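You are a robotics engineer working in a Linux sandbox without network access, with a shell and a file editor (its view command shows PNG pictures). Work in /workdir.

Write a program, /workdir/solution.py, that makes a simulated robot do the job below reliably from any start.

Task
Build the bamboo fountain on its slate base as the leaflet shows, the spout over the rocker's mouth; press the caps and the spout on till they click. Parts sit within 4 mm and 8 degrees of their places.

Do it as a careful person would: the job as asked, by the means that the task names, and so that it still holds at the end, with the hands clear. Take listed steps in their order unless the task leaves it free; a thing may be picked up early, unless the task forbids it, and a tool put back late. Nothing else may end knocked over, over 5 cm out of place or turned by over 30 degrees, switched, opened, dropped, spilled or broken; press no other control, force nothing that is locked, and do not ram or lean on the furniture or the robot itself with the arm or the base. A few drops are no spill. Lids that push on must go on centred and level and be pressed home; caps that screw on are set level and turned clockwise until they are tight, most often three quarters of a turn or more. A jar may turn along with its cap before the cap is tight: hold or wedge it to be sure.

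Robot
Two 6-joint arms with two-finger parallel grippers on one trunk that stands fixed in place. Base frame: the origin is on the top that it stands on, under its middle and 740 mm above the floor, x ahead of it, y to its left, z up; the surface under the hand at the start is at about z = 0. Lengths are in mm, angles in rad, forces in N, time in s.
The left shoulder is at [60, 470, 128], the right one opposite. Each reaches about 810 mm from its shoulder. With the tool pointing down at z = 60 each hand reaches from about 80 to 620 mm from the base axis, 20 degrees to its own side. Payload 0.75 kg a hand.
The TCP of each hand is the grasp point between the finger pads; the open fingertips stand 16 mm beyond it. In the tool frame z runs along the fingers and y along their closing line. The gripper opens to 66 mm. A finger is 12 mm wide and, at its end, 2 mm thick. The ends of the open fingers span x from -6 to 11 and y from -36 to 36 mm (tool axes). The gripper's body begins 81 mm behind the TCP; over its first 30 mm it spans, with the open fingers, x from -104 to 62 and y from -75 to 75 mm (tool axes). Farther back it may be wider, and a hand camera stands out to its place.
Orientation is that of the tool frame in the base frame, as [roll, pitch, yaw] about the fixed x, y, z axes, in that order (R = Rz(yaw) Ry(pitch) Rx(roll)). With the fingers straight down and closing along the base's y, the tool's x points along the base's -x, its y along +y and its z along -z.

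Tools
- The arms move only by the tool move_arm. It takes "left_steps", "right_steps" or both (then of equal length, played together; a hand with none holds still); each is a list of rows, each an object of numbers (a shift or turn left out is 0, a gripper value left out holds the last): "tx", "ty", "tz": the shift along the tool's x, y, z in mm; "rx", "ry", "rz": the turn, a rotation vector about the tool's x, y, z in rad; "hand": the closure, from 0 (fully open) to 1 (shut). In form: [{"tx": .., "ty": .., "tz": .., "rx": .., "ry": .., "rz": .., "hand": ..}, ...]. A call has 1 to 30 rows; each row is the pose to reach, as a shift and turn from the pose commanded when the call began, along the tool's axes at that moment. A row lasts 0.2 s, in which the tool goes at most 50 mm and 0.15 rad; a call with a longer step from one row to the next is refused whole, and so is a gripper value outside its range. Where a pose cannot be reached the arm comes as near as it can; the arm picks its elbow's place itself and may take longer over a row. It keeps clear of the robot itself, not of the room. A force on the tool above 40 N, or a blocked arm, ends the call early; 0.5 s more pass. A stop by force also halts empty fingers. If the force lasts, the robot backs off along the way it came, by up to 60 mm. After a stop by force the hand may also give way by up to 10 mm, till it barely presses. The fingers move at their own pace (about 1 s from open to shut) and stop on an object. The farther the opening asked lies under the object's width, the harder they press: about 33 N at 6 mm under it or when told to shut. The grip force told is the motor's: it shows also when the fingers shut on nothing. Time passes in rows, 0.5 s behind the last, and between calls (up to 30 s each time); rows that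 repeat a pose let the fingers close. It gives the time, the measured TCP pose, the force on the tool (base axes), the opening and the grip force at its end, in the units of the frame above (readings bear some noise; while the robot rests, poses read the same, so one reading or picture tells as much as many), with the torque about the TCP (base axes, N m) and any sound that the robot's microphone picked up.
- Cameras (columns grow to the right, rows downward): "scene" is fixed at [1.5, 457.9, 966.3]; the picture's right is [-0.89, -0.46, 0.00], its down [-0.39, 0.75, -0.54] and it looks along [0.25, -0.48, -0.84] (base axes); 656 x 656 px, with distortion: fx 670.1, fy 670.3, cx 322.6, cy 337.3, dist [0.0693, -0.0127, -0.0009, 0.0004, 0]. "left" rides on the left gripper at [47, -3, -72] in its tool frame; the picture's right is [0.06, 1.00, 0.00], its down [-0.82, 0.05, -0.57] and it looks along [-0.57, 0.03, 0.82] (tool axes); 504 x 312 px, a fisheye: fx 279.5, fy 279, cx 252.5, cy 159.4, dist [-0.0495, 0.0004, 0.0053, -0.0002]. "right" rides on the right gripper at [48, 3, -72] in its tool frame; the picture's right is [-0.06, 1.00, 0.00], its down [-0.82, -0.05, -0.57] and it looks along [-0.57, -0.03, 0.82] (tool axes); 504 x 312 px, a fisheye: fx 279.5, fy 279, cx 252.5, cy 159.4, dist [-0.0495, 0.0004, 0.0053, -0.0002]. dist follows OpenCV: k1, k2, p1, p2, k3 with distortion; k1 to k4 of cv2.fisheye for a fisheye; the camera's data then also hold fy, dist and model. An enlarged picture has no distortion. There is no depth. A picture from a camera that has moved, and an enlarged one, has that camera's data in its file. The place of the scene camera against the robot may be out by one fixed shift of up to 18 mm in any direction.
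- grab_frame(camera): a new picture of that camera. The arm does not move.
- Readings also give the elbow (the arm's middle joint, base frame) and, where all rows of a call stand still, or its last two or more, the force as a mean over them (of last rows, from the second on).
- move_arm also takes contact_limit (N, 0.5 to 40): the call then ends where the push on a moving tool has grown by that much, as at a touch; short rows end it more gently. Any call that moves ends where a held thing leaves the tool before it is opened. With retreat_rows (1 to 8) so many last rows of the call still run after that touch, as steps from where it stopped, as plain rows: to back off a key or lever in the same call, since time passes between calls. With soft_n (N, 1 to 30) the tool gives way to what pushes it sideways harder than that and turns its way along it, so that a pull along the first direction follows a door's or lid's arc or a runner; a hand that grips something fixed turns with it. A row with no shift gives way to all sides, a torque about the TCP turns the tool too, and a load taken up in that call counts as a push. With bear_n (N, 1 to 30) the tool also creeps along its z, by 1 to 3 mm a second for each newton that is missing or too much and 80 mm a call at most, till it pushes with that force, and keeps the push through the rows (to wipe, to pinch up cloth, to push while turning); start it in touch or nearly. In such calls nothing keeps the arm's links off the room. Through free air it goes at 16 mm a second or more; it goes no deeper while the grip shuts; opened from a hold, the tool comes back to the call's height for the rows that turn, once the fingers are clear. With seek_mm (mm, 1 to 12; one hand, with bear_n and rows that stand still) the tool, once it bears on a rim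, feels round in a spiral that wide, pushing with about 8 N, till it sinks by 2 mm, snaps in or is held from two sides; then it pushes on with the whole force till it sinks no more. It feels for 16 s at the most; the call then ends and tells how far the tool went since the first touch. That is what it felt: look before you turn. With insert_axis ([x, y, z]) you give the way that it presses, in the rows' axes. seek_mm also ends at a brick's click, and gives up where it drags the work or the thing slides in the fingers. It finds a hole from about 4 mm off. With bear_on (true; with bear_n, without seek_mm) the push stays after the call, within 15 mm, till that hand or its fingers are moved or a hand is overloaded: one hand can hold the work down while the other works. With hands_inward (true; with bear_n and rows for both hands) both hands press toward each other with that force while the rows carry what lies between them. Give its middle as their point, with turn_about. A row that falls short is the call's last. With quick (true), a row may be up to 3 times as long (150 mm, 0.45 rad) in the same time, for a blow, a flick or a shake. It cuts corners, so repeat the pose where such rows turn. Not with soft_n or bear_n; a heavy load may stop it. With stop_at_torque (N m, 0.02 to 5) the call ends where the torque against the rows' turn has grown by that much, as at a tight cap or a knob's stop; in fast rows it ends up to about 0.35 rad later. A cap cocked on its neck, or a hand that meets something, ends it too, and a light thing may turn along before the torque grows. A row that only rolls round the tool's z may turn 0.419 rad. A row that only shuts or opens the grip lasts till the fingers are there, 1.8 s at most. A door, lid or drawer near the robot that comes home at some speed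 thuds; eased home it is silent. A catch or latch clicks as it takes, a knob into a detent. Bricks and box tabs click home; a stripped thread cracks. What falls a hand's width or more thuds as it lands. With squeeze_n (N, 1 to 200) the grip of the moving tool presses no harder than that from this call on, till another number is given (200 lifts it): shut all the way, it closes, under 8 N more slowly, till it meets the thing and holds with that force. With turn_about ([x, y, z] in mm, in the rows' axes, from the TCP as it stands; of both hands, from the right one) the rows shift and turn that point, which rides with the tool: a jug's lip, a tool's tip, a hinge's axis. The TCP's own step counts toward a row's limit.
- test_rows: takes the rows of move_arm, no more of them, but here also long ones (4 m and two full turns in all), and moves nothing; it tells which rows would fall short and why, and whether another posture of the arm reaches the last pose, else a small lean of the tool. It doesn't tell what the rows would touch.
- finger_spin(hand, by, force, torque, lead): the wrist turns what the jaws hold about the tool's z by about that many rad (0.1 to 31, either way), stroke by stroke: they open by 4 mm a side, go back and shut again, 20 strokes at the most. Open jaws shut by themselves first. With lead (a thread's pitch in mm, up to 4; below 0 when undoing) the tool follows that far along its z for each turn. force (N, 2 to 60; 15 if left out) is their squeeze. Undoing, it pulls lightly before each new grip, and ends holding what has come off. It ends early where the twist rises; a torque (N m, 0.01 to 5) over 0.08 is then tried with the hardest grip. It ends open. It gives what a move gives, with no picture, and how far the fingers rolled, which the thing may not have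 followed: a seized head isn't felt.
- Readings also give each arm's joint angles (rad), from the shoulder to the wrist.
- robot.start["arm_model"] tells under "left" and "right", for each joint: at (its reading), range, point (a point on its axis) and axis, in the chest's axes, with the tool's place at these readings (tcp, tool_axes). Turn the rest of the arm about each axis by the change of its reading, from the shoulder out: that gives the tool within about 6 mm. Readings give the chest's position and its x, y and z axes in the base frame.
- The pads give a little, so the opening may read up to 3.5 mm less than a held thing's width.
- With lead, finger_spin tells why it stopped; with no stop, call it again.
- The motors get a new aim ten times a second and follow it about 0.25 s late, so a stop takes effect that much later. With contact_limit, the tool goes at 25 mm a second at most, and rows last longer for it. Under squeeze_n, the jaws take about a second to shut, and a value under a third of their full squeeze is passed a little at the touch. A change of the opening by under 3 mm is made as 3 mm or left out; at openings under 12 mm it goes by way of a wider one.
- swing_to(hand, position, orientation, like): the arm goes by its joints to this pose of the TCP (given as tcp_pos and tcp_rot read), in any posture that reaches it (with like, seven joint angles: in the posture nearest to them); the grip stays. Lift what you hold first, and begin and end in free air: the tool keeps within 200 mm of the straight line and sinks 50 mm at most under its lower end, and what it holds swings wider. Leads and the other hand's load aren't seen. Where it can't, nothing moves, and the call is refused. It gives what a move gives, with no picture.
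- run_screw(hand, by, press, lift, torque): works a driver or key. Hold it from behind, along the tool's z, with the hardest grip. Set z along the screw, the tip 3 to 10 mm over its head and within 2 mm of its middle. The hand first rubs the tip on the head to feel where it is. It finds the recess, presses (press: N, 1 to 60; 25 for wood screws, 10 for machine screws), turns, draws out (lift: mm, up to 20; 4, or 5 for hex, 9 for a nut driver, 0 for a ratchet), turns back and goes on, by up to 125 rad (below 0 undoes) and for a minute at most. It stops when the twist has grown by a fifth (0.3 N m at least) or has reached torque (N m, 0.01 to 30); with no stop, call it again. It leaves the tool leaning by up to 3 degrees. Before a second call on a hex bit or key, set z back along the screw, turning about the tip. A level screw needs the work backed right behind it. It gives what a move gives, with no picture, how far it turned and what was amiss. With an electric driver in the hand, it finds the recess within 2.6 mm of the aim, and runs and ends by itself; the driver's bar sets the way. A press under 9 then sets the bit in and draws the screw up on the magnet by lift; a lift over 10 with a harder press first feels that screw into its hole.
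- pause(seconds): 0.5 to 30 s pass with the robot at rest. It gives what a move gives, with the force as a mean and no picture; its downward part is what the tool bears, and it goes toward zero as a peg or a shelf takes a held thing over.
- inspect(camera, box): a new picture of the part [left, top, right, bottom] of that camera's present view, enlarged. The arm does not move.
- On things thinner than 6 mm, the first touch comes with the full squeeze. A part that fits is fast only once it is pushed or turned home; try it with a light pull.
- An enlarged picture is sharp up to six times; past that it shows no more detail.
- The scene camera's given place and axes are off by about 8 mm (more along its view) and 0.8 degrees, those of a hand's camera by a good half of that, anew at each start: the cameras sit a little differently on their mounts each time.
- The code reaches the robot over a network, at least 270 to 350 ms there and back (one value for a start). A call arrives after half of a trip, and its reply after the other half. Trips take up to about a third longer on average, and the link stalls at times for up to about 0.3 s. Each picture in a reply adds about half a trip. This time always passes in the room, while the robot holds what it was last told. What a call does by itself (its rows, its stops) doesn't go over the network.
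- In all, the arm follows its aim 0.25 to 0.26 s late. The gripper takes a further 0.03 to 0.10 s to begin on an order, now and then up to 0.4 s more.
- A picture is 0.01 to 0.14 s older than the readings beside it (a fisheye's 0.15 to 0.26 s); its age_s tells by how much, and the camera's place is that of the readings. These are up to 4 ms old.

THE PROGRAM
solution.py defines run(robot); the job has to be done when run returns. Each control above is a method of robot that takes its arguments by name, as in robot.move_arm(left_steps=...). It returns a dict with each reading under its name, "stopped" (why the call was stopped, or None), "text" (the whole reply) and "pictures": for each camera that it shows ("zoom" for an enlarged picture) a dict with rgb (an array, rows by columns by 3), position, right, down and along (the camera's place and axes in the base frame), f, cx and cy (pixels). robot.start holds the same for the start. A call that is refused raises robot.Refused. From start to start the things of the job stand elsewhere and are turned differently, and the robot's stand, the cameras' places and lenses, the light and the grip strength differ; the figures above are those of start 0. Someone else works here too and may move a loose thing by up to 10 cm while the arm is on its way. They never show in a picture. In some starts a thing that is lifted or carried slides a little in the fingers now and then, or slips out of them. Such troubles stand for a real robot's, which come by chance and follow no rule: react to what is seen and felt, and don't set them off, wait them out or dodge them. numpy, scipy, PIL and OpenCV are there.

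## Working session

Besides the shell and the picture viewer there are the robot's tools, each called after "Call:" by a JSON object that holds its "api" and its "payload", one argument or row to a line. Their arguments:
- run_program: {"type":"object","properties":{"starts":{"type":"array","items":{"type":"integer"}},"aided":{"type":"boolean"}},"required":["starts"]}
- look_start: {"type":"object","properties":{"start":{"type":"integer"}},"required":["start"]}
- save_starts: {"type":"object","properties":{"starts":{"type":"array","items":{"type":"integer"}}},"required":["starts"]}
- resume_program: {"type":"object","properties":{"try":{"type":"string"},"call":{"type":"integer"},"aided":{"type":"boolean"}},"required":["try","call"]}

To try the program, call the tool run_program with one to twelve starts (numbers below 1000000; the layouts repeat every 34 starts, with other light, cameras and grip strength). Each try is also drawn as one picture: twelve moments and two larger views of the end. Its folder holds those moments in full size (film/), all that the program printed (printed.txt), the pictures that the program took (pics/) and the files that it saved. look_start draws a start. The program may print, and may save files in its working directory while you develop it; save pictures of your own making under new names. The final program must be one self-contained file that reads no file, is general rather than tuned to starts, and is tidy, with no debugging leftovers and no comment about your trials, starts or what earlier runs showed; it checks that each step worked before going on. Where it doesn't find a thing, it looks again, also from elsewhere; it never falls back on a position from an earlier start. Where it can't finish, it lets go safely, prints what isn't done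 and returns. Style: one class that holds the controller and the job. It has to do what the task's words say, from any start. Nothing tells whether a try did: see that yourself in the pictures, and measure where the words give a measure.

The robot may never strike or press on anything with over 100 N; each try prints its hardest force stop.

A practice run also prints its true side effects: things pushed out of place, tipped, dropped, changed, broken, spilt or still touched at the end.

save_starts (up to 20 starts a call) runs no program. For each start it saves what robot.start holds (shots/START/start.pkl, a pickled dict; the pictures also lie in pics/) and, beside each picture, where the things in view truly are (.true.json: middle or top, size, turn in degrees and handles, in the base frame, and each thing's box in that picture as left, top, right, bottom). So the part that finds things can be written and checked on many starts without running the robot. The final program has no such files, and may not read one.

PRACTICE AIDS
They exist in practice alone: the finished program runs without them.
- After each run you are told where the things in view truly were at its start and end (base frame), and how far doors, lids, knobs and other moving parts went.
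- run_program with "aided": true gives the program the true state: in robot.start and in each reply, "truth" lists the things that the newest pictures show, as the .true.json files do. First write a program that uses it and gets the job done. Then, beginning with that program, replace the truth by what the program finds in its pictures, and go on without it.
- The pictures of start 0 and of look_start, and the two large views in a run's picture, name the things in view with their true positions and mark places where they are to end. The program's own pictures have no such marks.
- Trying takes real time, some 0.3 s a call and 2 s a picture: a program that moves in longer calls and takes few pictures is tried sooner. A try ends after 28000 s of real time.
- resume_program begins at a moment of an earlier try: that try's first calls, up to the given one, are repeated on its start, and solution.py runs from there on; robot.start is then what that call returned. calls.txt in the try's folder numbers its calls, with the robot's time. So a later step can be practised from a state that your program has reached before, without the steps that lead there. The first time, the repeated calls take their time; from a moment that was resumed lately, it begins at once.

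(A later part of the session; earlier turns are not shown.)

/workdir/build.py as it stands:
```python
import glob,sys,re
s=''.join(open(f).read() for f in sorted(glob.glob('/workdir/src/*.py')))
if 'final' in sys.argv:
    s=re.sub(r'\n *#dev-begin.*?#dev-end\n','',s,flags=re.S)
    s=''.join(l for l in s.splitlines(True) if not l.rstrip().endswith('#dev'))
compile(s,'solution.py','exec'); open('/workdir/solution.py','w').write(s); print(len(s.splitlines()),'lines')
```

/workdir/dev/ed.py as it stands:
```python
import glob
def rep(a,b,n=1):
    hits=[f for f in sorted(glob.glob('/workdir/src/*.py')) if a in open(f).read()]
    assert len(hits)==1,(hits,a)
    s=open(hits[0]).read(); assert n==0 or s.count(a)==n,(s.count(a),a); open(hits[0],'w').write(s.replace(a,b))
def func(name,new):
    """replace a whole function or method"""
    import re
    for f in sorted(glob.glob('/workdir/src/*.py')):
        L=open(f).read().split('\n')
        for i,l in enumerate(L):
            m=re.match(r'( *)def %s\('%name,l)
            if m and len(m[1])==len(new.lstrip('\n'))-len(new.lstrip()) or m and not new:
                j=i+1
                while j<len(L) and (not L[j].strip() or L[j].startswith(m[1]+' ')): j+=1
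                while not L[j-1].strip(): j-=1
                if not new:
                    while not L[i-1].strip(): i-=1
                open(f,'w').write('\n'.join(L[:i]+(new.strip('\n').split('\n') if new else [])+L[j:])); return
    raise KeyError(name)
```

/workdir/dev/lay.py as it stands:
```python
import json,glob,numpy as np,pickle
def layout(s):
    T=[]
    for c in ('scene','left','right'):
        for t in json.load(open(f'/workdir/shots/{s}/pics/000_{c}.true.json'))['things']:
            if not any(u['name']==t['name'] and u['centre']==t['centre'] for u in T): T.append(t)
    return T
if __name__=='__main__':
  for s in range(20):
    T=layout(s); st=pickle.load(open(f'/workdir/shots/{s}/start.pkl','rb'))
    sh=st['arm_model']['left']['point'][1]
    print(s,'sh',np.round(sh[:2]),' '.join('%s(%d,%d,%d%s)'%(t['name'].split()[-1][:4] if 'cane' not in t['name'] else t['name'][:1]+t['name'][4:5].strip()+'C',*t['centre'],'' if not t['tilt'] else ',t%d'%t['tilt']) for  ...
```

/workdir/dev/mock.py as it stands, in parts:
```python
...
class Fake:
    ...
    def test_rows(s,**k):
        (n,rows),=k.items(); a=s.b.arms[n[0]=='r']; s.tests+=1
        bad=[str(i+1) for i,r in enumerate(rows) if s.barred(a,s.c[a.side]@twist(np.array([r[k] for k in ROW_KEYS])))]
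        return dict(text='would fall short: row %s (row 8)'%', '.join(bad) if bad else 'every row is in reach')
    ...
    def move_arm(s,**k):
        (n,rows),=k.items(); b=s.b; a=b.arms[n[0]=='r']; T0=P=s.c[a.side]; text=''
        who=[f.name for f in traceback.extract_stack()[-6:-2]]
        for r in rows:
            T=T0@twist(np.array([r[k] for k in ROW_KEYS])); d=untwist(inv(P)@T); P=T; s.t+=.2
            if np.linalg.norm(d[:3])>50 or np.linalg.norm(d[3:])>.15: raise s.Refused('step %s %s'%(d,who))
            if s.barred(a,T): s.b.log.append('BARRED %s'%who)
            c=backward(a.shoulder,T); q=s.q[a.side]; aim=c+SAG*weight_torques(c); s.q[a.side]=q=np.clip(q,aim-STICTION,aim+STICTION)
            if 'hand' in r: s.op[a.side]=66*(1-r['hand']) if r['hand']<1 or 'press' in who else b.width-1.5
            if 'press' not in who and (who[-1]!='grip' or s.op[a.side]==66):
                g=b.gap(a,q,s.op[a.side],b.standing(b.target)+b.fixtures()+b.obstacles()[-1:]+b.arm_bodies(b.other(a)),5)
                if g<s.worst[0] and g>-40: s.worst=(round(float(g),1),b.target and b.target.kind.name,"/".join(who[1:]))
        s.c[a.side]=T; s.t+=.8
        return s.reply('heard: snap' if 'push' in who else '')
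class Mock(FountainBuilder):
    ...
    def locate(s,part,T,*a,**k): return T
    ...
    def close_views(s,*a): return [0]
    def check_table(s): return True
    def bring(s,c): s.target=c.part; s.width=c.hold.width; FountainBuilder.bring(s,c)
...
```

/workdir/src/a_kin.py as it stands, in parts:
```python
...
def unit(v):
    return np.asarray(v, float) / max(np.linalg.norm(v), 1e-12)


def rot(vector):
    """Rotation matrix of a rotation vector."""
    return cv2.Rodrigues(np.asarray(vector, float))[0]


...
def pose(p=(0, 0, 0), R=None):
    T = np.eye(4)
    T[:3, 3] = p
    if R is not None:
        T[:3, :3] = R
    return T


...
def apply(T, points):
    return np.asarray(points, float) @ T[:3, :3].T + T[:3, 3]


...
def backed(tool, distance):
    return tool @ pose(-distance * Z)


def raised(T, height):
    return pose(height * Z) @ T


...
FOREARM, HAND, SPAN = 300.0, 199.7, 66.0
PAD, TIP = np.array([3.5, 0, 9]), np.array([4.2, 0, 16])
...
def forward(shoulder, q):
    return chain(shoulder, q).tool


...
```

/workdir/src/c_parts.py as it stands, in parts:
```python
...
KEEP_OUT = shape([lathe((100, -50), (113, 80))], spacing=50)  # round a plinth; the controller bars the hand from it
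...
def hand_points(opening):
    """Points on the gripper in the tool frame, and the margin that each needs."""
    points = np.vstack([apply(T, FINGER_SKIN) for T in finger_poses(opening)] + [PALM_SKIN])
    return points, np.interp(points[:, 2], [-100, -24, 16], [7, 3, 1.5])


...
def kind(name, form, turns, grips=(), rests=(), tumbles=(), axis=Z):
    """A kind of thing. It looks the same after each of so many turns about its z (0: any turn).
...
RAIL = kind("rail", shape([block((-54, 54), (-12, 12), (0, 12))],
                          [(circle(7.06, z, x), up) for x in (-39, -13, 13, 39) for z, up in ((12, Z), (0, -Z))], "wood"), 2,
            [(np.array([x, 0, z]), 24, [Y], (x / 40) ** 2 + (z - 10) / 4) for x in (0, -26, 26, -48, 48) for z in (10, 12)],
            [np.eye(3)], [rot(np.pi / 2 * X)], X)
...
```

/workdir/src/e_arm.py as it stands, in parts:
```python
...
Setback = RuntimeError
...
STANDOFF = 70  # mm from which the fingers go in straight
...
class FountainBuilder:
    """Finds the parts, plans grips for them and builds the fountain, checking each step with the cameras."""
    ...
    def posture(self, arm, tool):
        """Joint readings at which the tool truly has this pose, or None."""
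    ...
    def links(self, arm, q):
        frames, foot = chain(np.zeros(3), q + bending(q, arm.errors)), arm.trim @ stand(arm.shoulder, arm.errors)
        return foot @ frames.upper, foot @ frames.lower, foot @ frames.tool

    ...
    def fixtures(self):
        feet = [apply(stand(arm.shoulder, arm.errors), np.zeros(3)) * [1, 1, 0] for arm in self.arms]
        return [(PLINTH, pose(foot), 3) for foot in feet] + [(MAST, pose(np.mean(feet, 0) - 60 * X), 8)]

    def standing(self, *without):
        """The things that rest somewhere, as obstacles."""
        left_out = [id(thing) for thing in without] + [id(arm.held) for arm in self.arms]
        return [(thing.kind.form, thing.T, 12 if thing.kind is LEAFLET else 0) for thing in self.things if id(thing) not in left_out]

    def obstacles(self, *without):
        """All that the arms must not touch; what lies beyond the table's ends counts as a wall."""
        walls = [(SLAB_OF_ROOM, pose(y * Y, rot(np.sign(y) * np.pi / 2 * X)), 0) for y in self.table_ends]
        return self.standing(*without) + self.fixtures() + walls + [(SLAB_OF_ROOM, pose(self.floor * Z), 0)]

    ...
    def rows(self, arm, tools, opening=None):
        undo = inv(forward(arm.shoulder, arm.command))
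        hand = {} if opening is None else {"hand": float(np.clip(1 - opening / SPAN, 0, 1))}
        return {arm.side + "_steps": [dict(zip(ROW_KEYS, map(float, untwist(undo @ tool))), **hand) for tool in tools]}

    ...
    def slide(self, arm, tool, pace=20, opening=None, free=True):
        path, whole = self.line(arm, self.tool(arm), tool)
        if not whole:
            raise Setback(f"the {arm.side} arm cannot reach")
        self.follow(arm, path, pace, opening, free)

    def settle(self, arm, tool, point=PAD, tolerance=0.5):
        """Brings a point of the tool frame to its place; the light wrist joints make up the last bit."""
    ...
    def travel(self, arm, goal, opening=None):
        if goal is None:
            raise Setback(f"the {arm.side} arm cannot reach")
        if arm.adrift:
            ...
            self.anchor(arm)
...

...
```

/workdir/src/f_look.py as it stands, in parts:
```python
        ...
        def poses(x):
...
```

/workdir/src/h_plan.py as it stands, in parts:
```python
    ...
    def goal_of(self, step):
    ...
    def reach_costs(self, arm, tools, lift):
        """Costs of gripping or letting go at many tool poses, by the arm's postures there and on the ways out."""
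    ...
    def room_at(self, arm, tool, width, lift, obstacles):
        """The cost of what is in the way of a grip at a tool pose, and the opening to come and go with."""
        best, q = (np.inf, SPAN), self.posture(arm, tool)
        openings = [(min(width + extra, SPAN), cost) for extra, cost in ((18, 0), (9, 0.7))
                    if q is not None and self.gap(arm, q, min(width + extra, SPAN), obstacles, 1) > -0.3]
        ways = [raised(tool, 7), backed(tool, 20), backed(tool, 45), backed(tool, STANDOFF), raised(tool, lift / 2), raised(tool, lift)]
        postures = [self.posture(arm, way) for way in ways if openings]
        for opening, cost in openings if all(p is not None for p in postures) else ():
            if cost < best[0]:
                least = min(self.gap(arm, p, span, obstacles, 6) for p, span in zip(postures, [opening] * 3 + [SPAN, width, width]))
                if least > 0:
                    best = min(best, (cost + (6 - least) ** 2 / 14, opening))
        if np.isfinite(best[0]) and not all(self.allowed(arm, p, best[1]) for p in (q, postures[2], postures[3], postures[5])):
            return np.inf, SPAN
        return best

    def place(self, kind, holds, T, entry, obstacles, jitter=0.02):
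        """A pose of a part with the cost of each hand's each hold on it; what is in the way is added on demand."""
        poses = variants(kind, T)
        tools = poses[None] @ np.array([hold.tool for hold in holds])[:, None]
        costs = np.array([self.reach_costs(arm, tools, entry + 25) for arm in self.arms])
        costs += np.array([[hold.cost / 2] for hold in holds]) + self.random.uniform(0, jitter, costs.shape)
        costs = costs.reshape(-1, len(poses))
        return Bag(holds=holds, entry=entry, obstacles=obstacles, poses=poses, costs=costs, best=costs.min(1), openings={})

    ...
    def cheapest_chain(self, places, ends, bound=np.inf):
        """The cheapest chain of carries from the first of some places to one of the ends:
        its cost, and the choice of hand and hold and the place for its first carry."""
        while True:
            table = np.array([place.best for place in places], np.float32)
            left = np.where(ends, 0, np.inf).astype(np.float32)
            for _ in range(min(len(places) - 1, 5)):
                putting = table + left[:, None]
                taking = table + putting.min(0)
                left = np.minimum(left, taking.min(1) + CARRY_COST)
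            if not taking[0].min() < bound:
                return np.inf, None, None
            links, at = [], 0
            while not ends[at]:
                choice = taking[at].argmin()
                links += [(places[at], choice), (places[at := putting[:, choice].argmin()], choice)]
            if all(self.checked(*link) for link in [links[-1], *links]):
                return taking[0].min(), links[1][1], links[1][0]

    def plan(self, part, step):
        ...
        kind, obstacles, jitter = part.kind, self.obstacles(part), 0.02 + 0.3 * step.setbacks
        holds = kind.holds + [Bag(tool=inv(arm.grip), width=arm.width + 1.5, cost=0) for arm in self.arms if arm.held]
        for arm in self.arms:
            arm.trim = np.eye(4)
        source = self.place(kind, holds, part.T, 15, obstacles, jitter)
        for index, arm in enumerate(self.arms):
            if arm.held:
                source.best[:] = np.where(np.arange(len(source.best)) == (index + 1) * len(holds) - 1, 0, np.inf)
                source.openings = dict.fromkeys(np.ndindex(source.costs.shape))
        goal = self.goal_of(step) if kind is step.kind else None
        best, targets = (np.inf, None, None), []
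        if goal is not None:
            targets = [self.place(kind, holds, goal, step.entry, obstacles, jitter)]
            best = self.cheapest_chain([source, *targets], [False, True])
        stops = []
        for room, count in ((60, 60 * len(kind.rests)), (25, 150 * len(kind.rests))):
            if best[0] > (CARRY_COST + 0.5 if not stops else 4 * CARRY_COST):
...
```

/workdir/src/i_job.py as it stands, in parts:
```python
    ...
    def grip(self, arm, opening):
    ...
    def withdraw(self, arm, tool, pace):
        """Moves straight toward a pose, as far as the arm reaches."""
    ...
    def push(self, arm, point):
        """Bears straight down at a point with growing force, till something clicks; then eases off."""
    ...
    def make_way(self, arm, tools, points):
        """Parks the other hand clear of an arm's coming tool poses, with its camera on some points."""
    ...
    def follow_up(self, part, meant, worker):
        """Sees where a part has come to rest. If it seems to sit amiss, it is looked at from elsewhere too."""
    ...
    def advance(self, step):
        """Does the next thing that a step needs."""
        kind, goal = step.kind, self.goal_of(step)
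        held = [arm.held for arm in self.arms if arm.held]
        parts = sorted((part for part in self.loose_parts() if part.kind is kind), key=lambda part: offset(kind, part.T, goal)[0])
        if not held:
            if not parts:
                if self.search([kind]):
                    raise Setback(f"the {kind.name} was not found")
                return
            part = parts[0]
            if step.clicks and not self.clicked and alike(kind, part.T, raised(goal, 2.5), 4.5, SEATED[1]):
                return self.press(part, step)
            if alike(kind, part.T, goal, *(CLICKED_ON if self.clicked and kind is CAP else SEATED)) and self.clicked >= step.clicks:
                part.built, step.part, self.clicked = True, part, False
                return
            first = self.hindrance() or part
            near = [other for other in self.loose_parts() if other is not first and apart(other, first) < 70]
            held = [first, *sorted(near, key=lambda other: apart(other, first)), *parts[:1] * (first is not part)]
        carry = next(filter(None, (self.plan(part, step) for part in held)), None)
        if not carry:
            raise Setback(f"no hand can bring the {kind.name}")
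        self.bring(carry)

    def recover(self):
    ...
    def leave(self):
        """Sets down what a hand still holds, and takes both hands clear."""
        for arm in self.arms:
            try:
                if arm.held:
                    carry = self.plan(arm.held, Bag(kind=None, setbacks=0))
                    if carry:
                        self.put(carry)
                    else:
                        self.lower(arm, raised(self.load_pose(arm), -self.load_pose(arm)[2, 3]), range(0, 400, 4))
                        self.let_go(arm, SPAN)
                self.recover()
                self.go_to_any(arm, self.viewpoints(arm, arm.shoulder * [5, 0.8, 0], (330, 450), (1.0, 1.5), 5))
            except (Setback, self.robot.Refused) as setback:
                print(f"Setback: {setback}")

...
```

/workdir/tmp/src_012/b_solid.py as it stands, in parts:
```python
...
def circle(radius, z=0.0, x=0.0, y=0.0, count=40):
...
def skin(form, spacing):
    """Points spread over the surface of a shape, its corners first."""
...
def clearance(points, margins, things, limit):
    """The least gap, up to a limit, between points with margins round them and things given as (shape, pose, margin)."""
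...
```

```bash
cd /workdir/dev && cat > e4.py <<'E'
from ed import *
func("allowed",'''
    def plinth_room(self, arm, q, opening):
        points = apply(forward(arm.shoulder, q), hand_points(opening)[0])
        return clearance(points, 0, [(KEEP_OUT, pose(arm.shoulder * [1, 1, 0]), 0)], 20)

    def allowed(self, arm, tool, opening):
        """Whether the controller lets the hand come as near to its own plinth as a grip at a tool pose asks."""
        for q in (self.posture(arm, way) for way in (tool, backed(tool, 40), raised(tool, 38))):
            if q is not None and self.plinth_room(arm, q, opening) < 20:
                tools = [forward(arm.shoulder, p) for p in np.linspace(arm.command, q, 9)[1:]]
                inward = unit((arm.shoulder - tools[-1][:3, 3]) * [1, 1, 0])
                wider = (arm.opening - opening) / 2 * abs(inward @ tools[-1][:3, 1])
                reply = self.robot.test_rows(**self.rows(arm, [*tools, pose((3 - wider) * inward) @ tools[-1]]))
                if str(len(tools) + 1) in reply["text"].partition("(")[0]:
                    return False
        return True
''')
rep("""                    best = min(best, (cost + (6 - least) ** 2 / 14, opening))
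        if np.isfinite(best[0]) and not all(self.allowed(arm, p, best[1]) for p in (q, postures[2], postures[3], postures[5])):
            return np.inf, SPAN
""","""                    cost += (6 - least) ** 2 / 14 + (20 - self.plinth_room(arm, q, opening)) ** 2 / 150
                    best = min(best, (cost, opening))
""")
func("checked",'''
    def checked(self, place, choice, ask=False):
        """Whether the cheapest way to use a hand and hold at a place has been checked for room; if not, it is now."""
        key = (choice, place.costs[choice].argmin())
        if np.isinf(place.best[choice]) or key in (place.asked if ask else place.openings):
            return True
        arm, hold = self.arms[choice // len(place.holds)], place.holds[choice % len(place.holds)]
        tool = place.poses[key[1]] @ hold.tool
        if ask:
            place.asked[key] = cost = 0 if self.allowed(arm, tool, place.openings[key]) else np.inf
        else:
            cost, place.openings[key] = self.room_at(arm, tool, hold.width, place.entry + 25, place.obstacles)
        place.costs[key] += cost
        place.best[choice] = place.costs[choice].min()
        return False
''')
rep("best=costs.min(1), openings={})","best=costs.min(1), openings={}, asked={})")
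rep("if all(self.checked(*link) for link in [links[-1], *links]):","if all(self.checked(*link, ask) for ask in (False, True) for link in [links[-1], *links]):")
rep("source.openings = dict.fromkeys","source.openings = source.asked = dict.fromkeys")
func("press",'''
    def touch(self, part, point, shift, leans):
        """Sets the shut fingertips on a point of a part, in a posture in which they can go on by a shift."""
        tools = np.array([pose(point, rot(k * np.pi / 8 * Z) @ rot((np.pi + lean) * Y)) @ pose(-TIP) for k in range(16) for lean in leans])
        choices = [(cost + 8 * (1 + tool[2, 2]) + np.linalg.norm(self.tool(arm)[:3, 3] - point) / 1500
                    + self.random.uniform(0, 0.2), arm, tool)
                   for arm in self.arms for cost, tool in zip(self.reach_costs(arm, tools, 30), tools) if np.isfinite(cost)]
        for _, arm, tool in sorted(choices, key=lambda choice: choice[0]):
            if all(self.room_at(arm, way, 0, 30, self.obstacles(part))[0] < 1 for way in (tool, pose(shift) @ tool)):
                break
        else:
            raise Setback(f"no hand can get at the {part.kind.name}")
        self.make_way(arm, [raised(tool, STANDOFF), tool, pose(shift) @ tool], apply(part.T, part.kind.skin[::6]))
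        self.travel(arm, self.posture(arm, raised(tool, 35)), 0)
        self.grip(arm, 0)
        self.locate(part, part.T, arm, seated=True)
        self.slide(arm, raised(tool, 8))
        self.settle(arm, raised(tool, 6), TIP, 1.5)
        self.slide(arm, raised(tool, -3), 6, free=False)
        return arm, tool

    def press(self, part, step):
        """Presses a part that sits loosely on its place home."""
        top = apply(raised(self.goal_of(step), 1), part.kind.form.points[:, 2].max() * Z)
        top[2] = max(top[2], apply(part.T, part.kind.form.points)[:, 2].max())
        arm, tool = self.touch(part, top, -5 * Z, np.linspace(-0.3, 0.3, 5))
        self.push(arm, top)
        self.withdraw(arm, raised(tool, 50), 12)
        self.grip(arm, SPAN)
        self.follow_up(part, self.goal_of(step), arm)

    def drag(self, part):
        """Draws a low part that no hand can grip over the table, to where it has more room."""
        points, others = apply(part.T, part.kind.skin), self.standing(part) + self.fixtures()
        shift = max(circle(55, count=16), key=lambda way: sum(clearance(points + k * way, 0, others, 80) for k in (0.3, 0.6, 1)))
        top = apply(part.T, part.kind.form.centre + 13 * X * (part.kind is RAIL))
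        top[2] = points[:, 2].max()
        arm, tool = self.touch(part, top, shift, np.linspace(-0.45, 0.45, 7))
        self.slide(arm, raised(tool, -6), 6, free=False)
        self.slide(arm, pose(shift) @ raised(tool, -6), 6, free=False)
        self.withdraw(arm, pose(shift) @ raised(tool, STANDOFF), 12)
        self.grip(arm, SPAN)
        part.T = pose(shift) @ part.T
        self.follow_up(part, part.T, arm)
''')
rep("""        if not carry:
            raise Setback(f"no hand can bring the {kind.name}")
        self.bring(carry)
""","""        if carry:
            self.bring(carry)
        elif apply(held[0].T, held[0].kind.skin)[:, 2].max() < 40 and not any(arm.held for arm in self.arms):
            self.drag(held[0])
        else:
            raise Setback(f"no hand can bring the {kind.name}")
""")
s=open('mock.py').read()
s=s.replace("'press' in who else","'touch' in who else").replace("if 'press' not in who and","if not {'press','touch','drag'}&set(who) and").replace("    def check_table","    def drag(s,p): s.log.append('DRAG '+p.kind.name); FountainBuilder.drag(s,p)\n    def check_table")
open('mock.py','w').write(s)
E
python e4.py; python ../build.py; export OMP_NUM_THREADS=1; (python mock.py 19 34 nobuild > ../tmp/m1.txt 2>&1 & python mock.py 34 49 nobuild > ../tmp/m2.txt 2>&1; wait); cat ../tmp/m1.txt ../tmp/m2.txt | cut -c1-280
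```

```text
2121 lines
19 ok 33s 8 (-2.7, 'medium cane', 'take/withdraw/follow') rail left [428. 604.  0.] cost 6.22; spout left [468. 537.  0.] cost 4.59
20 ok 23s 2 (0.3, 'longest cane', 'let_go/withdraw/follow') short cane left [ 412. -160.  6.] cost 6.48
21 ok 26s 0 (-0.5, 'rail', 'put/lower/follow') post left [130. 85. 14.] cost 4.52
22 ok 29s 0 (-3.6, 'rail', 'put/lower/follow') post left [165. 313. 14.] cost 4.43; spout left [587. 575.  0.] cost 4.69
23 ok 17s 0 (-3.6, 'rail', 'put/lower/follow') 
24 ok 26s 0 (-3.6, 'rail', 'put/lower/follow') post right [ 82. -126.  14.] cost 6.79
25 ok 25s 3 (-3.0, 'post', 'put/lower/follow') post left [125. 95. 14.] cost 5.67
26 ok 26s 2 (-0.6, 'rail', 'put/lower/follow') rail left [191. -18.  0.] cost 2.56
27 ok 38s 0 (-1.2, 'rail', 'put/lower/follow') post left [444. 336. 14.] cost 1.1; rail left [152. 132.  0.] cost 2.7; post left [314. -25.  7.] cost 3.91; post left [ 84. 218. 14.] cost 5.22
28 ok 36s 1 (-1.3, 'collar', 'put/lower/follow') collar right [ 321. -142.  0.] cost 2.89; post left [460. 625. 14.] cost 5.63; spout left [493. 472.  0.] cost 4.53
29 ok 44s 2 (-0.5, 'rail', 'put/lower/follow') rail left [108. 97.  0.] cost 2.63; post left [186. 266. 14.] cost 6.88; post right [314. -25.  7.] cost 3.62; post left [ 139. -151.  14.] cost 4.58
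30 ok 24s 0 (-0.5, 'rail', 'put/lower/follow') bowl right [ 391. -381.  0.] cost 0.08; spout right [ 125. -275.  0.] cost 1.97
31 ok 21s 0 (-0.5, 'rail', 'put/lower/follow') spout left [142. 129. 15.] cost 6.71
32 ok 37s 1 (-3.6, 'rail', 'put/lower/follow') post left [314. 75.  7.] cost 4.98; post left [125. 304. 14.] cost 4.49; spout left [550. 588.  0.] cost 5.94
33 ok 37s 0 (0.4, 'stone', 'put/lower/follow') post left [142. 300. 14.] cost 4.56; post left [436. 462. 14.] cost 4.6
34 ok 26s 0 (-3.6, 'rail', 'put/lower/follow') post left [124. 305. 14.] cost 4.34
35 ok 30s 0 (-3.0, 'post', 'put/lower/follow') post left [ 137. -136.  14.] cost 6.97; spout left [ 88. 228. 15.] cost 6.73
36 ok 26s 0 (-3.6, 'rail', 'put/lower/follow') spout left [433. 376. 15.] cost 9.12; spout left [505. 385.  0.] cost 4.47
37 ok 40s 0 (-0.5, 'rail', 'put/lower/follow') rail left [171. 29.  0.] cost 2.55; post left [314. -25.  7.] cost 4.29; post left [172.  4. 14.] cost 5.22; spout right [ 149. -137.  15.] cost 7.25
38 ok 30s 2 (-3.6, 'rail', 'put/lower/follow') post left [471. 362. 14.] cost 7.34; spout left [285. 577.  0.] cost 5.13
39 ok 38s 18 (-2.7, 'medium cane', 'take/withdraw/follow') rail left [ 179. -255.  0.] cost 5.63; spout left [370. 593.  0.] cost 4.6
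40 FAIL short cane[array([131., 310.,  33.])] 13s 0 (5.0, None, 'build/survey/wake') SETBACK no hand can bring the short cane
41 ok 29s 0 (-0.5, 'rail', 'put/lower/follow') post left [ 88. 108. 14.] cost 4.4; spout left [ 159. -154.  15.] cost 6.55
42 ok 23s 0 (-1.2, 'rail', 'put/lower/follow') rail left [419. 593.  0.] cost 2.79
43 ok 21s 0 (-3.6, 'rail', 'put/lower/follow') spout left [ 188. -102.  15.] cost 6.71
44 ok 32s 0 (-3.6, 'rail', 'put/lower/follow') post right [ 229. -422.  14.] cost 5.56; post left [501. 438. 14.] cost 6.86
45 ok 29s 4 (-1.3, 'rail', 'put/lower/follow') rail left [ 147. -112.  0.] cost 7.77; post left [122. 304. 14.] cost 4.78
46 ok 33s 2 (-0.5, 'rail', 'put/lower/follow') rail left [154.  5.  0.] cost 2.59; post left [148. 313. 14.] cost 4.28; spout left [525. 389.  0.] cost 5.18
47 ok 46s 1 (-4.2, 'post', 'put/lower/follow') post left [527. 412. 14.] cost 1.14; rail left [151. 139.  0.] cost 2.79; post left [314. -25.  7.] cost 5.06; post left [ 102. -135.  14.] cost 5.0; spout left [ 95. 212. 15.] cost 6.68
48 ok 35s 0 (-1.2, 'collar', 'put/lower/follow') collar right [ 112. -103.  0.] cost 2.66; spout left [167. 151.  0.] cost 4.52
```

Call:
{"api": "run_program", "payload": {
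  "starts": [4,7,19,5,6,8,9,12,16,17]
}}

```text
start 4: the program ran to its end; ended at 1592 s after 904 calls; force stops 0; side effects: none; picture: runs/014_start4/film.png
truly, at the start (base frame, mm): catch bowl middle [350.0, -255.0, 15.0], turned 118.0 degrees; knocking stone middle [212.0, -101.0, 18.0], turned 81.0 degrees; forked post middle [486.0, 4.0, 14.0], turned -130.0 degrees; forked post middle [425.0, 308.0, 14.0], turned 52.0 degrees; bamboo rocker middle [525.0, -295.0, 15.0], turned 173.0 degrees; bamboo column middle [367.0, -164.0, 50.0], turned 39.0 degrees; corded collar middle [171.0, 129.0, 7.0], turned 4.0 degrees; short cane middle [219.0, 163.0, 33.0], turned 60.0 degrees; medium cane middle [301.0, 399.0, 48.0], turned -101.0 degrees; long cane middle [292.0, 354.0, 57.0], turned -101.0 degrees; longest cane middle [310.0, 444.0, 66.0], turned -101.0 degrees; fence rail middle [509.0, 351.0, 6.0], turned -42.0 degrees; post cap middle [100.0, -271.0, 11.0], turned 129.0 degrees; post cap middle [261.0, -225.0, 11.0], turned 82.0 degrees; bamboo spout middle [123.0, 217.0, 12.0], turned 128.0 degrees; slate base middle [357.0, 30.0, 80.0], turned -90.0 degrees
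truly, at the end (base frame, mm): catch bowl middle [350.0, 108.0, 30.0], turned 101.0 degrees; knocking stone middle [351.0, -72.0, 33.0], turned 13.0 degrees; forked post middle [314.0, 25.0, 59.0], turned 90.0 degrees; forked post middle [387.0, 25.0, 59.0], turned 90.0 degrees; bamboo rocker middle [350.0, 12.0, 90.0], turned -91.0 degrees; bamboo column middle [407.0, 96.0, 72.0], turned 81.0 degrees; corded collar middle [406.0, 96.0, 129.0], turned 27.0 degrees; short cane middle [412.0, -88.0, 39.0], turned 16.0 degrees; medium cane middle [412.0, -62.0, 48.0], turned 116.0 degrees; long cane middle [412.0, -36.0, 57.0], turned -138.0 degrees; longest cane middle [412.0, -10.0, 66.0], turned -144.0 degrees; fence rail middle [413.0, -49.0, 53.0], turned -90.0 degrees; post cap middle [387.0, 25.0, 113.0], turned -117.0 degrees; post cap middle [314.0, 25.0, 113.0], turned 86.0 degrees; bamboo spout middle [386.0, 96.0, 157.0], turned -90.0 degrees; bamboo holder middle [331.0, 370.0, 11.0], turned -101.0 degrees
The fountain is built.

start 7: the program ran to its end; ended at 1716 s after 944 calls; force stops 0; side effects: none; picture: runs/014_start7/film.png
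truly, at the start (base frame, mm): catch bowl middle [117.0, -104.0, 15.0], turned 11.0 degrees; knocking stone middle [306.0, -407.0, 18.0], turned 51.0 degrees; forked post middle [360.0, 114.0, 36.0], turned 1.0 degrees; forked post middle [499.0, 160.0, 14.0], turned -153.0 degrees; bamboo rocker middle [483.0, -308.0, 15.0], turned -92.0 degrees; bamboo column middle [401.0, -352.0, 50.0], turned 93.0 degrees; corded collar middle [291.0, -236.0, 7.0], turned -89.0 degrees; short cane middle [215.0, 85.0, 33.0], turned -176.0 degrees; medium cane middle [285.0, 293.0, 48.0], turned -90.0 degrees; long cane middle [285.0, 247.0, 57.0], turned -90.0 degrees; longest cane middle [285.0, 339.0, 66.0], turned -90.0 degrees; fence rail middle [146.0, 313.0, 6.0], turned 97.0 degrees; post cap middle [366.0, -302.0, 11.0], turned -177.0 degrees; post cap middle [172.0, -278.0, 11.0], turned 139.0 degrees; bamboo spout middle [399.0, 472.0, 12.0], turned 138.0 degrees; slate base middle [357.0, -20.0, 80.0], turned -90.0 degrees
truly, at the end (base frame, mm): catch bowl middle [350.0, 58.0, 30.0], turned -21.0 degrees; knocking stone middle [351.0, -122.0, 33.0], turned 20.0 degrees; forked post middle [313.0, -28.0, 74.0], turned 177.0 degrees; forked post middle [386.0, -26.0, 59.0], turned 90.0 degrees; bamboo rocker middle [359.0, -437.0, 15.0], turned -165.0 degrees; bamboo column middle [406.0, 46.0, 72.0], turned 42.0 degrees; corded collar middle [407.0, 47.0, 129.0], turned 115.0 degrees; short cane middle [413.0, -138.0, 39.0], turned 162.0 degrees; medium cane middle [412.0, -112.0, 48.0], turned 50.0 degrees; long cane middle [412.0, -86.0, 57.0], turned -97.0 degrees; longest cane middle [413.0, -60.0, 66.0], turned -104.0 degrees; fence rail middle [413.0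, -98.0, 53.0], turned 90.0 degrees; post cap middle [366.0, -302.0, 11.0], turned -177.0 degrees; post cap middle [172.0, -278.0, 11.0], turned 139.0 degrees; bamboo spout middle [399.0, 472.0, 12.0], turned 138.0 degrees; bamboo holder middle [320.0, 270.0, 11.0], turned -90.0 degrees
Setback: the rocker has shifted in the fingers
Setback: the rocker has shifted in the fingers
Setback: the rocker has shifted in the fingers
Setback: the rocker has shifted in the fingers
Setback: the rocker has shifted in the fingers
Setback: the rocker has shifted in the fingers
Not in place: rocker, cap, cap, spout

start 19: the program ran to its end; ended at 1460 s after 814 calls; force stops 0; side effects: none; picture: runs/014_start19/film.png
truly, at the start (base frame, mm): catch bowl middle [267.0, -296.0, 15.0], turned -102.0 degrees; knocking stone middle [376.0, -102.0, 18.0], turned 163.0 degrees; forked post middle [399.0, 462.0, 14.0], turned 99.0 degrees; forked post middle [177.0, 212.0, 52.0], turned -100.0 degrees; bamboo rocker middle [464.0, -258.0, 15.0], turned -88.0 degrees; bamboo column middle [94.0, -346.0, 50.0], turned 43.0 degrees; corded collar middle [227.0, -407.0, 7.0], turned -136.0 degrees; short cane middle [502.0, 287.0, 33.0], turned 116.0 degrees; medium cane middle [235.0, 393.0, 48.0], turned -90.0 degrees; long cane middle [235.0, 347.0, 57.0], turned -90.0 degrees; longest cane middle [241.0, 433.0, 66.0], turned -84.0 degrees; fence rail middle [102.0, 338.0, 6.0], turned 15.0 degrees; post cap middle [150.0, -20.0, 11.0], turned -85.0 degrees; post cap middle [34.0, -91.0, 11.0], turned 168.0 degrees; bamboo spout middle [394.0, 311.0, 12.0], turned -179.0 degrees; slate base middle [307.0, 80.0, 80.0], turned -90.0 degrees
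truly, at the end (base frame, mm): catch bowl middle [301.0, 159.0, 30.0], turned 90.0 degrees; knocking stone middle [300.0, -22.0, 33.0], turned 122.0 degrees; forked post middle [264.0, 75.0, 59.0], turned 89.0 degrees; forked post middle [336.0, 75.0, 59.0], turned -90.0 degrees; bamboo rocker middle [300.0, 63.0, 90.0], turned -91.0 degrees; bamboo column middle [356.0, 146.0, 72.0], turned -170.0 degrees; corded collar middle [357.0, 147.0, 129.0], turned 78.0 degrees; short cane middle [362.0, -38.0, 39.0], turned 58.0 degrees; medium cane middle [362.0, -12.0, 48.0], turned -176.0 degrees; long cane middle [362.0, 14.0, 57.0], turned -113.0 degrees; longest cane middle [362.0, 40.0, 66.0], turned -94.0 degrees; fence rail middle [363.0, 1.0, 53.0], turned -90.0 degrees; post cap middle [336.0, 75.0, 113.0], turned -73.0 degrees; post cap middle [264.0, 75.0, 113.0], turned 69.0 degrees; bamboo spout middle [336.0, 146.0, 157.0], turned -90.0 degrees; bamboo holder middle [270.0, 370.0, 11.0], turned -90.0 degrees
The fountain is built.

start 5: the program ran to its end; ended at 1565 s after 874 calls; force stops 0; side effects: none; picture: runs/014_start5/film.png
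truly, at the start (base frame, mm): catch bowl middle [356.0, -143.0, 15.0], turned 7.0 degrees; knocking stone middle [58.0, -302.0, 18.0], turned 133.0 degrees; forked post middle [482.0, 110.0, 14.0], turned -157.0 degrees; forked post middle [424.0, 530.0, 14.0], turned 72.0 degrees; bamboo rocker middle [487.0, -200.0, 15.0], turned -108.0 degrees; bamboo column middle [58.0, -216.0, 50.0], turned -69.0 degrees; corded collar middle [150.0, 88.0, 7.0], turned -57.0 degrees; short cane middle [236.0, 148.0, 33.0], turned 156.0 degrees; medium cane middle [310.0, 355.0, 48.0], turned -74.0 degrees; long cane middle [322.0, 310.0, 57.0], turned -74.0 degrees; longest cane middle [297.0, 399.0, 66.0], turned -74.0 degrees; fence rail middle [111.0, 344.0, 6.0], turned 178.0 degrees; post cap middle [349.0, -237.0, 11.0], turned 160.0 degrees; post cap middle [389.0, -402.0, 11.0], turned -114.0 degrees; bamboo spout middle [474.0, 279.0, 12.0], turned -99.0 degrees; slate base middle [357.0, 80.0, 80.0], turned -90.0 degrees
truly, at the end (base frame, mm): catch bowl middle [351.0, 158.0, 30.0], turned 37.0 degrees; knocking stone middle [350.0, -22.0, 33.0], turned -163.0 degrees; forked post middle [387.0, 75.0, 59.0], turned 90.0 degrees; forked post middle [315.0, 75.0, 59.0], turned 90.0 degrees; bamboo rocker middle [350.0, 63.0, 90.0], turned -90.0 degrees; bamboo column middle [407.0, 146.0, 72.0], turned -42.0 degrees; corded collar middle [407.0, 145.0, 129.0], turned -34.0 degrees; short cane middle [412.0, -38.0, 39.0], turned 163.0 degrees; medium cane middle [412.0, -12.0, 48.0], turned -60.0 degrees; long cane middle [412.0, 13.0, 57.0], turned -105.0 degrees; longest cane middle [412.0, 39.0, 66.0], turned -94.0 degrees; fence rail middle [412.0, 1.0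, 53.0], turned 90.0 degrees; post cap middle [386.0, 75.0, 114.0], turned -57.0 degrees; post cap middle [315.0, 75.0, 113.0], turned 9.0 degrees; bamboo spout middle [386.0, 146.0, 157.0], turned -90.0 degrees; bamboo holder middle [348.0, 341.0, 11.0], turned -74.0 degrees
The fountain is built.

start 6: the program ran to its end; ended at 1513 s after 842 calls; force stops 0; side effects: none; picture: runs/014_start6/film.png
truly, at the start (base frame, mm): catch bowl middle [177.0, -131.0, 15.0], turned -5.0 degrees; knocking stone middle [246.0, -490.0, 18.0], turned -96.0 degrees; forked post middle [359.0, 449.0, 14.0], turned -151.0 degrees; forked post middle [103.0, 208.0, 14.0], turned -166.0 degrees; bamboo rocker middle [459.0, -292.0, 15.0], turned -104.0 degrees; bamboo column middle [452.0, -428.0, 50.0], turned 32.0 degrees; corded collar middle [306.0, -309.0, 7.0], turned 20.0 degrees; short cane middle [153.0, 43.0, 33.0], turned 110.0 degrees; medium cane middle [278.0, 264.0, 48.0], turned -96.0 degrees; long cane middle [273.0, 219.0, 57.0], turned -96.0 degrees; longest cane middle [283.0, 310.0, 66.0], turned -96.0 degrees; fence rail middle [524.0, 272.0, 6.0], turned -64.0 degrees; post cap middle [326.0, -230.0, 11.0], turned 11.0 degrees; post cap middle [168.0, -363.0, 11.0], turned -85.0 degrees; bamboo spout middle [434.0, 198.0, 12.0], turned -20.0 degrees; bamboo holder middle [310.0, 238.0, 11.0], turned -96.0 degrees
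truly, at the end (base frame, mm): catch bowl middle [350.0, 58.0, 30.0], turned -61.0 degrees; knocking stone middle [351.0, -122.0, 33.0], turned -92.0 degrees; forked post middle [387.0, -25.0, 59.0], turned 90.0 degrees; forked post middle [314.0, -25.0, 59.0], turned 91.0 degrees; bamboo rocker middle [350.0, -37.0, 90.0], turned -90.0 degrees; bamboo column middle [406.0, 46.0, 72.0], turned -12.0 degrees; corded collar middle [407.0, 47.0, 129.0], turned 26.0 degrees; short cane middle [412.0, -138.0, 39.0], turned 62.0 degrees; medium cane middle [413.0, -112.0, 48.0], turned 103.0 degrees; long cane middle [413.0, -86.0, 57.0], turned -75.0 degrees; longest cane middle [413.0, -60.0, 66.0], turned -75.0 degrees; fence rail middle [412.0, -98.0, 53.0], turned -90.0 degrees; post cap middle [387.0, -25.0, 113.0], turned -17.0 degrees; post cap middle [314.0, -25.0, 113.0], turned -143.0 degrees; bamboo spout middle [386.0, 46.0, 157.0], turned -91.0 degrees; bamboo holder middle [310.0, 238.0, 11.0], turned -96.0 degrees
The fountain is built.

start 8: the program ran to its end; ended at 1347 s after 753 calls; force stops 0; side effects: none; picture: runs/014_start8/film.png
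truly, at the start (base frame, mm): catch bowl middle [203.0, -168.0, 15.0], turned 116.0 degrees; knocking stone middle [279.0, -58.0, 18.0], turned -34.0 degrees; forked post middle [224.0, 376.0, 14.0], turned 19.0 degrees; forked post middle [519.0, 528.0, 14.0], turned -13.0 degrees; bamboo rocker middle [493.0, -233.0, 15.0], turned 97.0 degrees; bamboo column middle [416.0, -77.0, 50.0], turned 44.0 degrees; corded collar middle [289.0, -384.0, 7.0], turned -63.0 degrees; short cane middle [584.0, 445.0, 33.0], turned 161.0 degrees; medium cane middle [285.0, 443.0, 48.0], turned -90.0 degrees; long cane middle [285.0, 397.0, 57.0], turned -90.0 degrees; longest cane middle [285.0, 489.0, 66.0], turned -90.0 degrees; fence rail middle [497.0, 253.0, 6.0], turned 77.0 degrees; post cap middle [172.0, 114.0, 11.0], turned -31.0 degrees; post cap middle [195.0, -39.0, 11.0], turned 165.0 degrees; bamboo spout middle [465.0, 409.0, 12.0], turned -81.0 degrees; slate base middle [357.0, 130.0, 80.0], turned -90.0 degrees
truly, at the end (base frame, mm): catch bowl middle [351.0, 207.0, 30.0], turned -172.0 degrees; knocking stone middle [351.0, 28.0, 33.0], turned -47.0 degrees; forked post middle [387.0, 125.0, 59.0], turned 90.0 degrees; forked post middle [315.0, 124.0, 59.0], turned 90.0 degrees; bamboo rocker middle [351.0, 112.0, 90.0], turned -90.0 degrees; bamboo column middle [407.0, 196.0, 72.0], turned 51.0 degrees; corded collar middle [406.0, 196.0, 129.0], turned 44.0 degrees; short cane middle [412.0, 11.0, 39.0], turned 90.0 degrees; medium cane middle [412.0, 38.0, 48.0], turned 169.0 degrees; long cane middle [412.0, 64.0, 57.0], turned -26.0 degrees; longest cane middle [412.0, 89.0, 66.0], turned 178.0 degrees; fence rail middle [412.0, 51.0, 53.0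], turned 90.0 degrees; post cap middle [387.0, 125.0, 113.0], turned -20.0 degrees; post cap middle [315.0, 124.0, 113.0], turned 124.0 degrees; bamboo spout middle [386.0, 196.0, 157.0], turned -89.0 degrees; bamboo holder middle [320.0, 420.0, 11.0], turned -90.0 degrees
The fountain is built.

start 9: the program ran to its end; ended at 1565 s after 886 calls; force stops 0; side effects: none; picture: runs/014_start9/film.png
truly, at the start (base frame, mm): catch bowl middle [318.0, -387.0, 15.0], turned -98.0 degrees; knocking stone middle [195.0, -96.0, 18.0], turned -57.0 degrees; forked post middle [268.0, 455.0, 14.0], turned 129.0 degrees; forked post middle [444.0, 247.0, 14.0], turned -23.0 degrees; bamboo rocker middle [535.0, -397.0, 15.0], turned 83.0 degrees; bamboo column middle [195.0, -202.0, 50.0], turned 98.0 degrees; corded collar middle [375.0, -250.0, 7.0], turned 131.0 degrees; short cane middle [119.0, 317.0, 33.0], turned -26.0 degrees; medium cane middle [300.0, 291.0, 48.0], turned -94.0 degrees; long cane middle [296.0, 245.0, 57.0], turned -94.0 degrees; longest cane middle [304.0, 337.0, 66.0], turned -94.0 degrees; fence rail middle [215.0, 159.0, 6.0], turned -101.0 degrees; post cap middle [247.0, -468.0, 11.0], turned 120.0 degrees; post cap middle [278.0, -266.0, 11.0], turned 170.0 degrees; bamboo spout middle [481.0, 384.0, 12.0], turned -46.0 degrees; slate base middle [357.0, -20.0, 80.0], turned -90.0 degrees
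truly, at the end (base frame, mm): catch bowl middle [350.0, 59.0, 30.0], turned -84.0 degrees; knocking stone middle [351.0, -122.0, 33.0], turned -87.0 degrees; forked post middle [314.0, -25.0, 59.0], turned 90.0 degrees; forked post middle [386.0, -25.0, 59.0], turned 90.0 degrees; bamboo rocker middle [351.0, -37.0, 90.0], turned -90.0 degrees; bamboo column middle [406.0, 46.0, 72.0], turned 147.0 degrees; corded collar middle [407.0, 46.0, 129.0], turned -157.0 degrees; short cane middle [413.0, -138.0, 39.0], turned -134.0 degrees; medium cane middle [412.0, -112.0, 48.0], turned 122.0 degrees; long cane middle [412.0, -86.0, 57.0], turned -96.0 degrees; longest cane middle [412.0, -60.0, 66.0], turned -107.0 degrees; fence rail middle [412.0, -98.0, 53.0], turned -90.0 degrees; post cap middle [314.0, -25.0, 114.0], turned -161.0 degrees; post cap middle [386.0, -25.0, 113.0], turned -145.0 degrees; bamboo spout middle [386.0, 46.0, 157.0], turned -91.0 degrees; bamboo holder middle [333.0, 266.0, 11.0], turned -94.0 degrees
Setback: the left arm stopped: stopped in row 7 (left hand): the held thing left the tool; the commanded pose is now the measured one
The fountain is built.

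start 12: the program ran to its end; ended at 1434 s after 814 calls; force stops 0; side effects: none; picture: runs/014_start12/film.png
truly, at the start (base frame, mm): catch bowl middle [387.0, -412.0, 15.0], turned -21.0 degrees; knocking stone middle [520.0, -374.0, 18.0], turned -73.0 degrees; forked post middle [433.0, 344.0, 14.0], turned 177.0 degrees; forked post middle [198.0, 90.0, 14.0], turned -45.0 degrees; bamboo rocker middle [460.0, -208.0, 15.0], turned -90.0 degrees; bamboo column middle [289.0, -185.0, 50.0], turned 17.0 degrees; corded collar middle [209.0, -64.0, 7.0], turned 175.0 degrees; short cane middle [253.0, -105.0, 33.0], turned -13.0 degrees; medium cane middle [281.0, 405.0, 48.0], turned -89.0 degrees; long cane middle [282.0, 359.0, 57.0], turned -89.0 degrees; longest cane middle [280.0, 451.0, 66.0], turned -89.0 degrees; fence rail middle [74.0, 328.0, 6.0], turned -172.0 degrees; post cap middle [141.0, -40.0, 11.0], turned -155.0 degrees; post cap middle [222.0, -216.0, 11.0], turned -69.0 degrees; bamboo spout middle [513.0, 352.0, 12.0], turned 8.0 degrees; slate base middle [357.0, 80.0, 80.0], turned -90.0 degrees
truly, at the end (base frame, mm): catch bowl middle [351.0, 159.0, 30.0], turned -135.0 degrees; knocking stone middle [351.0, -21.0, 33.0], turned -74.0 degrees; forked post middle [315.0, 75.0, 59.0], turned 90.0 degrees; forked post middle [387.0, 75.0, 59.0], turned 90.0 degrees; bamboo rocker middle [351.0, 62.0, 90.0], turned -90.0 degrees; bamboo column middle [406.0, 146.0, 72.0], turned 23.0 degrees; corded collar middle [407.0, 146.0, 129.0], turned -153.0 degrees; short cane middle [412.0, -38.0, 39.0], turned -45.0 degrees; medium cane middle [412.0, -12.0, 48.0], turned -54.0 degrees; long cane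 middle [412.0, 14.0, 57.0], turned -102.0 degrees; longest cane middle [412.0, 40.0, 66.0], turned -119.0 degrees; fence rail middle [413.0, 2.0, 53.0], turned -90.0 degrees; post cap middle [387.0, 75.0, 113.0], turned -107.0 degrees; post cap middle [315.0, 75.0, 113.0], turned -116.0 degrees; bamboo spout middle [386.0, 146.0, 157.0], turned -90.0 degrees; bamboo holder middle [316.0, 383.0, 11.0], turned -89.0 degrees
Setback: the fingers missed the rail
The fountain is built.

start 16: the program ran to its end; ended at 2009 s after 1142 calls; force stops 0; side effects: none; picture: runs/014_start16/film.png
truly, at the start (base frame, mm): catch bowl middle [231.0, -350.0, 15.0], turned 93.0 degrees; knocking stone middle [284.0, -232.0, 18.0], turned 9.0 degrees; forked post middle [107.0, 62.0, 14.0], turned -77.0 degrees; forked post middle [88.0, 226.0, 14.0], turned -75.0 degrees; bamboo rocker middle [390.0, -240.0, 15.0], turned -97.0 degrees; bamboo column middle [305.0, -410.0, 50.0], turned 180.0 degrees; corded collar middle [205.0, -161.0, 7.0], turned 154.0 degrees; short cane middle [437.0, 460.0, 33.0], turned -62.0 degrees; medium cane middle [248.0, 309.0, 48.0], turned -78.0 degrees; long cane middle [257.0, 264.0, 57.0], turned -78.0 degrees; longest cane middle [238.0, 354.0, 66.0], turned -78.0 degrees; fence rail middle [437.0, 255.0, 6.0], turned -131.0 degrees; post cap middle [142.0, -95.0, 11.0], turned -59.0 degrees; post cap middle [156.0, -362.0, 11.0], turned 143.0 degrees; bamboo spout middle [459.0, 91.0, 12.0], turned 135.0 degrees; slate base middle [307.0, 30.0, 80.0], turned -90.0 degrees
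truly, at the end (base frame, mm): catch bowl middle [300.0, 108.0, 30.0], turned -106.0 degrees; knocking stone middle [300.0, -72.0, 33.0], turned 12.0 degrees; forked post middle [265.0, 25.0, 59.0], turned 90.0 degrees; forked post middle [337.0, 22.0, 74.0], turned 15.0 degrees; bamboo rocker middle [556.0, -478.0, 15.0], turned 32.0 degrees; bamboo column middle [357.0, 96.0, 72.0], turned 125.0 degrees; corded collar middle [357.0, 96.0, 129.0], turned -170.0 degrees; short cane middle [362.0, -88.0, 39.0], turned -96.0 degrees; medium cane middle [362.0, -62.0, 48.0], turned -74.0 degrees; long cane middle [362.0, -36.0, 57.0], turned -76.0 degrees; longest cane middle [362.0, -10.0, 66.0], turned -98.0 degrees; post cap middle [142.0, -95.0, 11.0], turned -59.0 degrees; post cap middle [156.0, -362.0, 11.0], turned 143.0 degrees; bamboo spout middle [459.0, 91.0, 12.0], turned 135.0 degrees; bamboo holder middle [286.0, 294.0, 11.0], turned -77.0 degrees
Setback: the short cane does not go in
Setback: the post has shifted in the fingers
Setback: the post has shifted in the fingers
Setback: the post has shifted in the fingers
Setback: the post has shifted in the fingers
Setback: the rocker has shifted in the fingers
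Setback: the rocker has shifted in the fingers
Setback: the rocker has shifted in the fingers
Setback: the rocker has shifted in the fingers
Setback: the rocker has shifted in the fingers
Setback: the rocker has shifted in the fingers
Not in place: rocker, cap, cap, spout

start 17: the program ran to its end; ended at 316 s after 88 calls; force stops 0; side effects: none; picture: runs/014_start17/film.png
truly, at the start (base frame, mm): catch bowl middle [420.0, -292.0, 15.0], turned -4.0 degrees; knocking stone middle [193.0, -220.0, 18.0], turned 51.0 degrees; forked post middle [525.0, 215.0, 14.0], turned -144.0 degrees; forked post middle [459.0, 444.0, 14.0], turned 4.0 degrees; bamboo rocker middle [445.0, -442.0, 15.0], turned 179.0 degrees; bamboo column middle [71.0, -285.0, 50.0], turned -91.0 degrees; corded collar middle [167.0, -379.0, 7.0], turned -68.0 degrees; short cane middle [172.0, 24.0, 33.0], turned -80.0 degrees; medium cane middle [182.0, 274.0, 48.0], turned -102.0 degrees; long cane middle [172.0, 229.0, 57.0], turned -102.0 degrees; longest cane middle [192.0, 319.0, 66.0], turned -102.0 degrees; fence rail middle [325.0, 468.0, 6.0], turned 140.0 degrees; post cap middle [293.0, -319.0, 11.0], turned 54.0 degrees; post cap middle [184.0, -147.0, 11.0], turned -140.0 degrees; bamboo spout middle [485.0, -109.0, 12.0], turned -16.0 degrees; slate base middle [357.0, -20.0, 80.0], turned -90.0 degrees
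truly, at the end (base frame, mm): catch bowl middle [420.0, -292.0, 15.0], turned -4.0 degrees; knocking stone middle [193.0, -220.0, 18.0], turned 51.0 degrees; forked post middle [525.0, 215.0, 14.0], turned -144.0 degrees; forked post middle [459.0, 444.0, 14.0], turned 4.0 degrees; bamboo rocker middle [445.0, -442.0, 15.0], turned 179.0 degrees; bamboo column middle [71.0, -285.0, 50.0], turned -91.0 degrees; corded collar middle [167.0, -379.0, 7.0], turned -68.0 degrees; short cane middle [172.0, 24.0, 33.0], turned -80.0 degrees; medium cane middle [182.0, 274.0, 48.0], turned -102.0 degrees; long cane middle [172.0, 229.0, 57.0], turned -102.0 degrees; longest cane middle [192.0, 319.0, 66.0], turned -102.0 degrees; fence rail middle [325.0, 468.0, 6.0], turned 140.0 degrees; post cap middle [293.0, -319.0, 11.0], turned 54.0 degrees; post cap middle [184.0, -147.0, 11.0], turned -140.0 degrees; bamboo spout middle [485.0, -109.0, 12.0], turned -16.0 degrees; bamboo holder middle [211.0, 244.0, 11.0], turned -102.0 degrees
Setback: the left arm fell short
Not in place: short cane, medium cane, long cane, longest cane, rail, column, collar, stone, bowl, post, post, rocker, cap, cap, spout
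```

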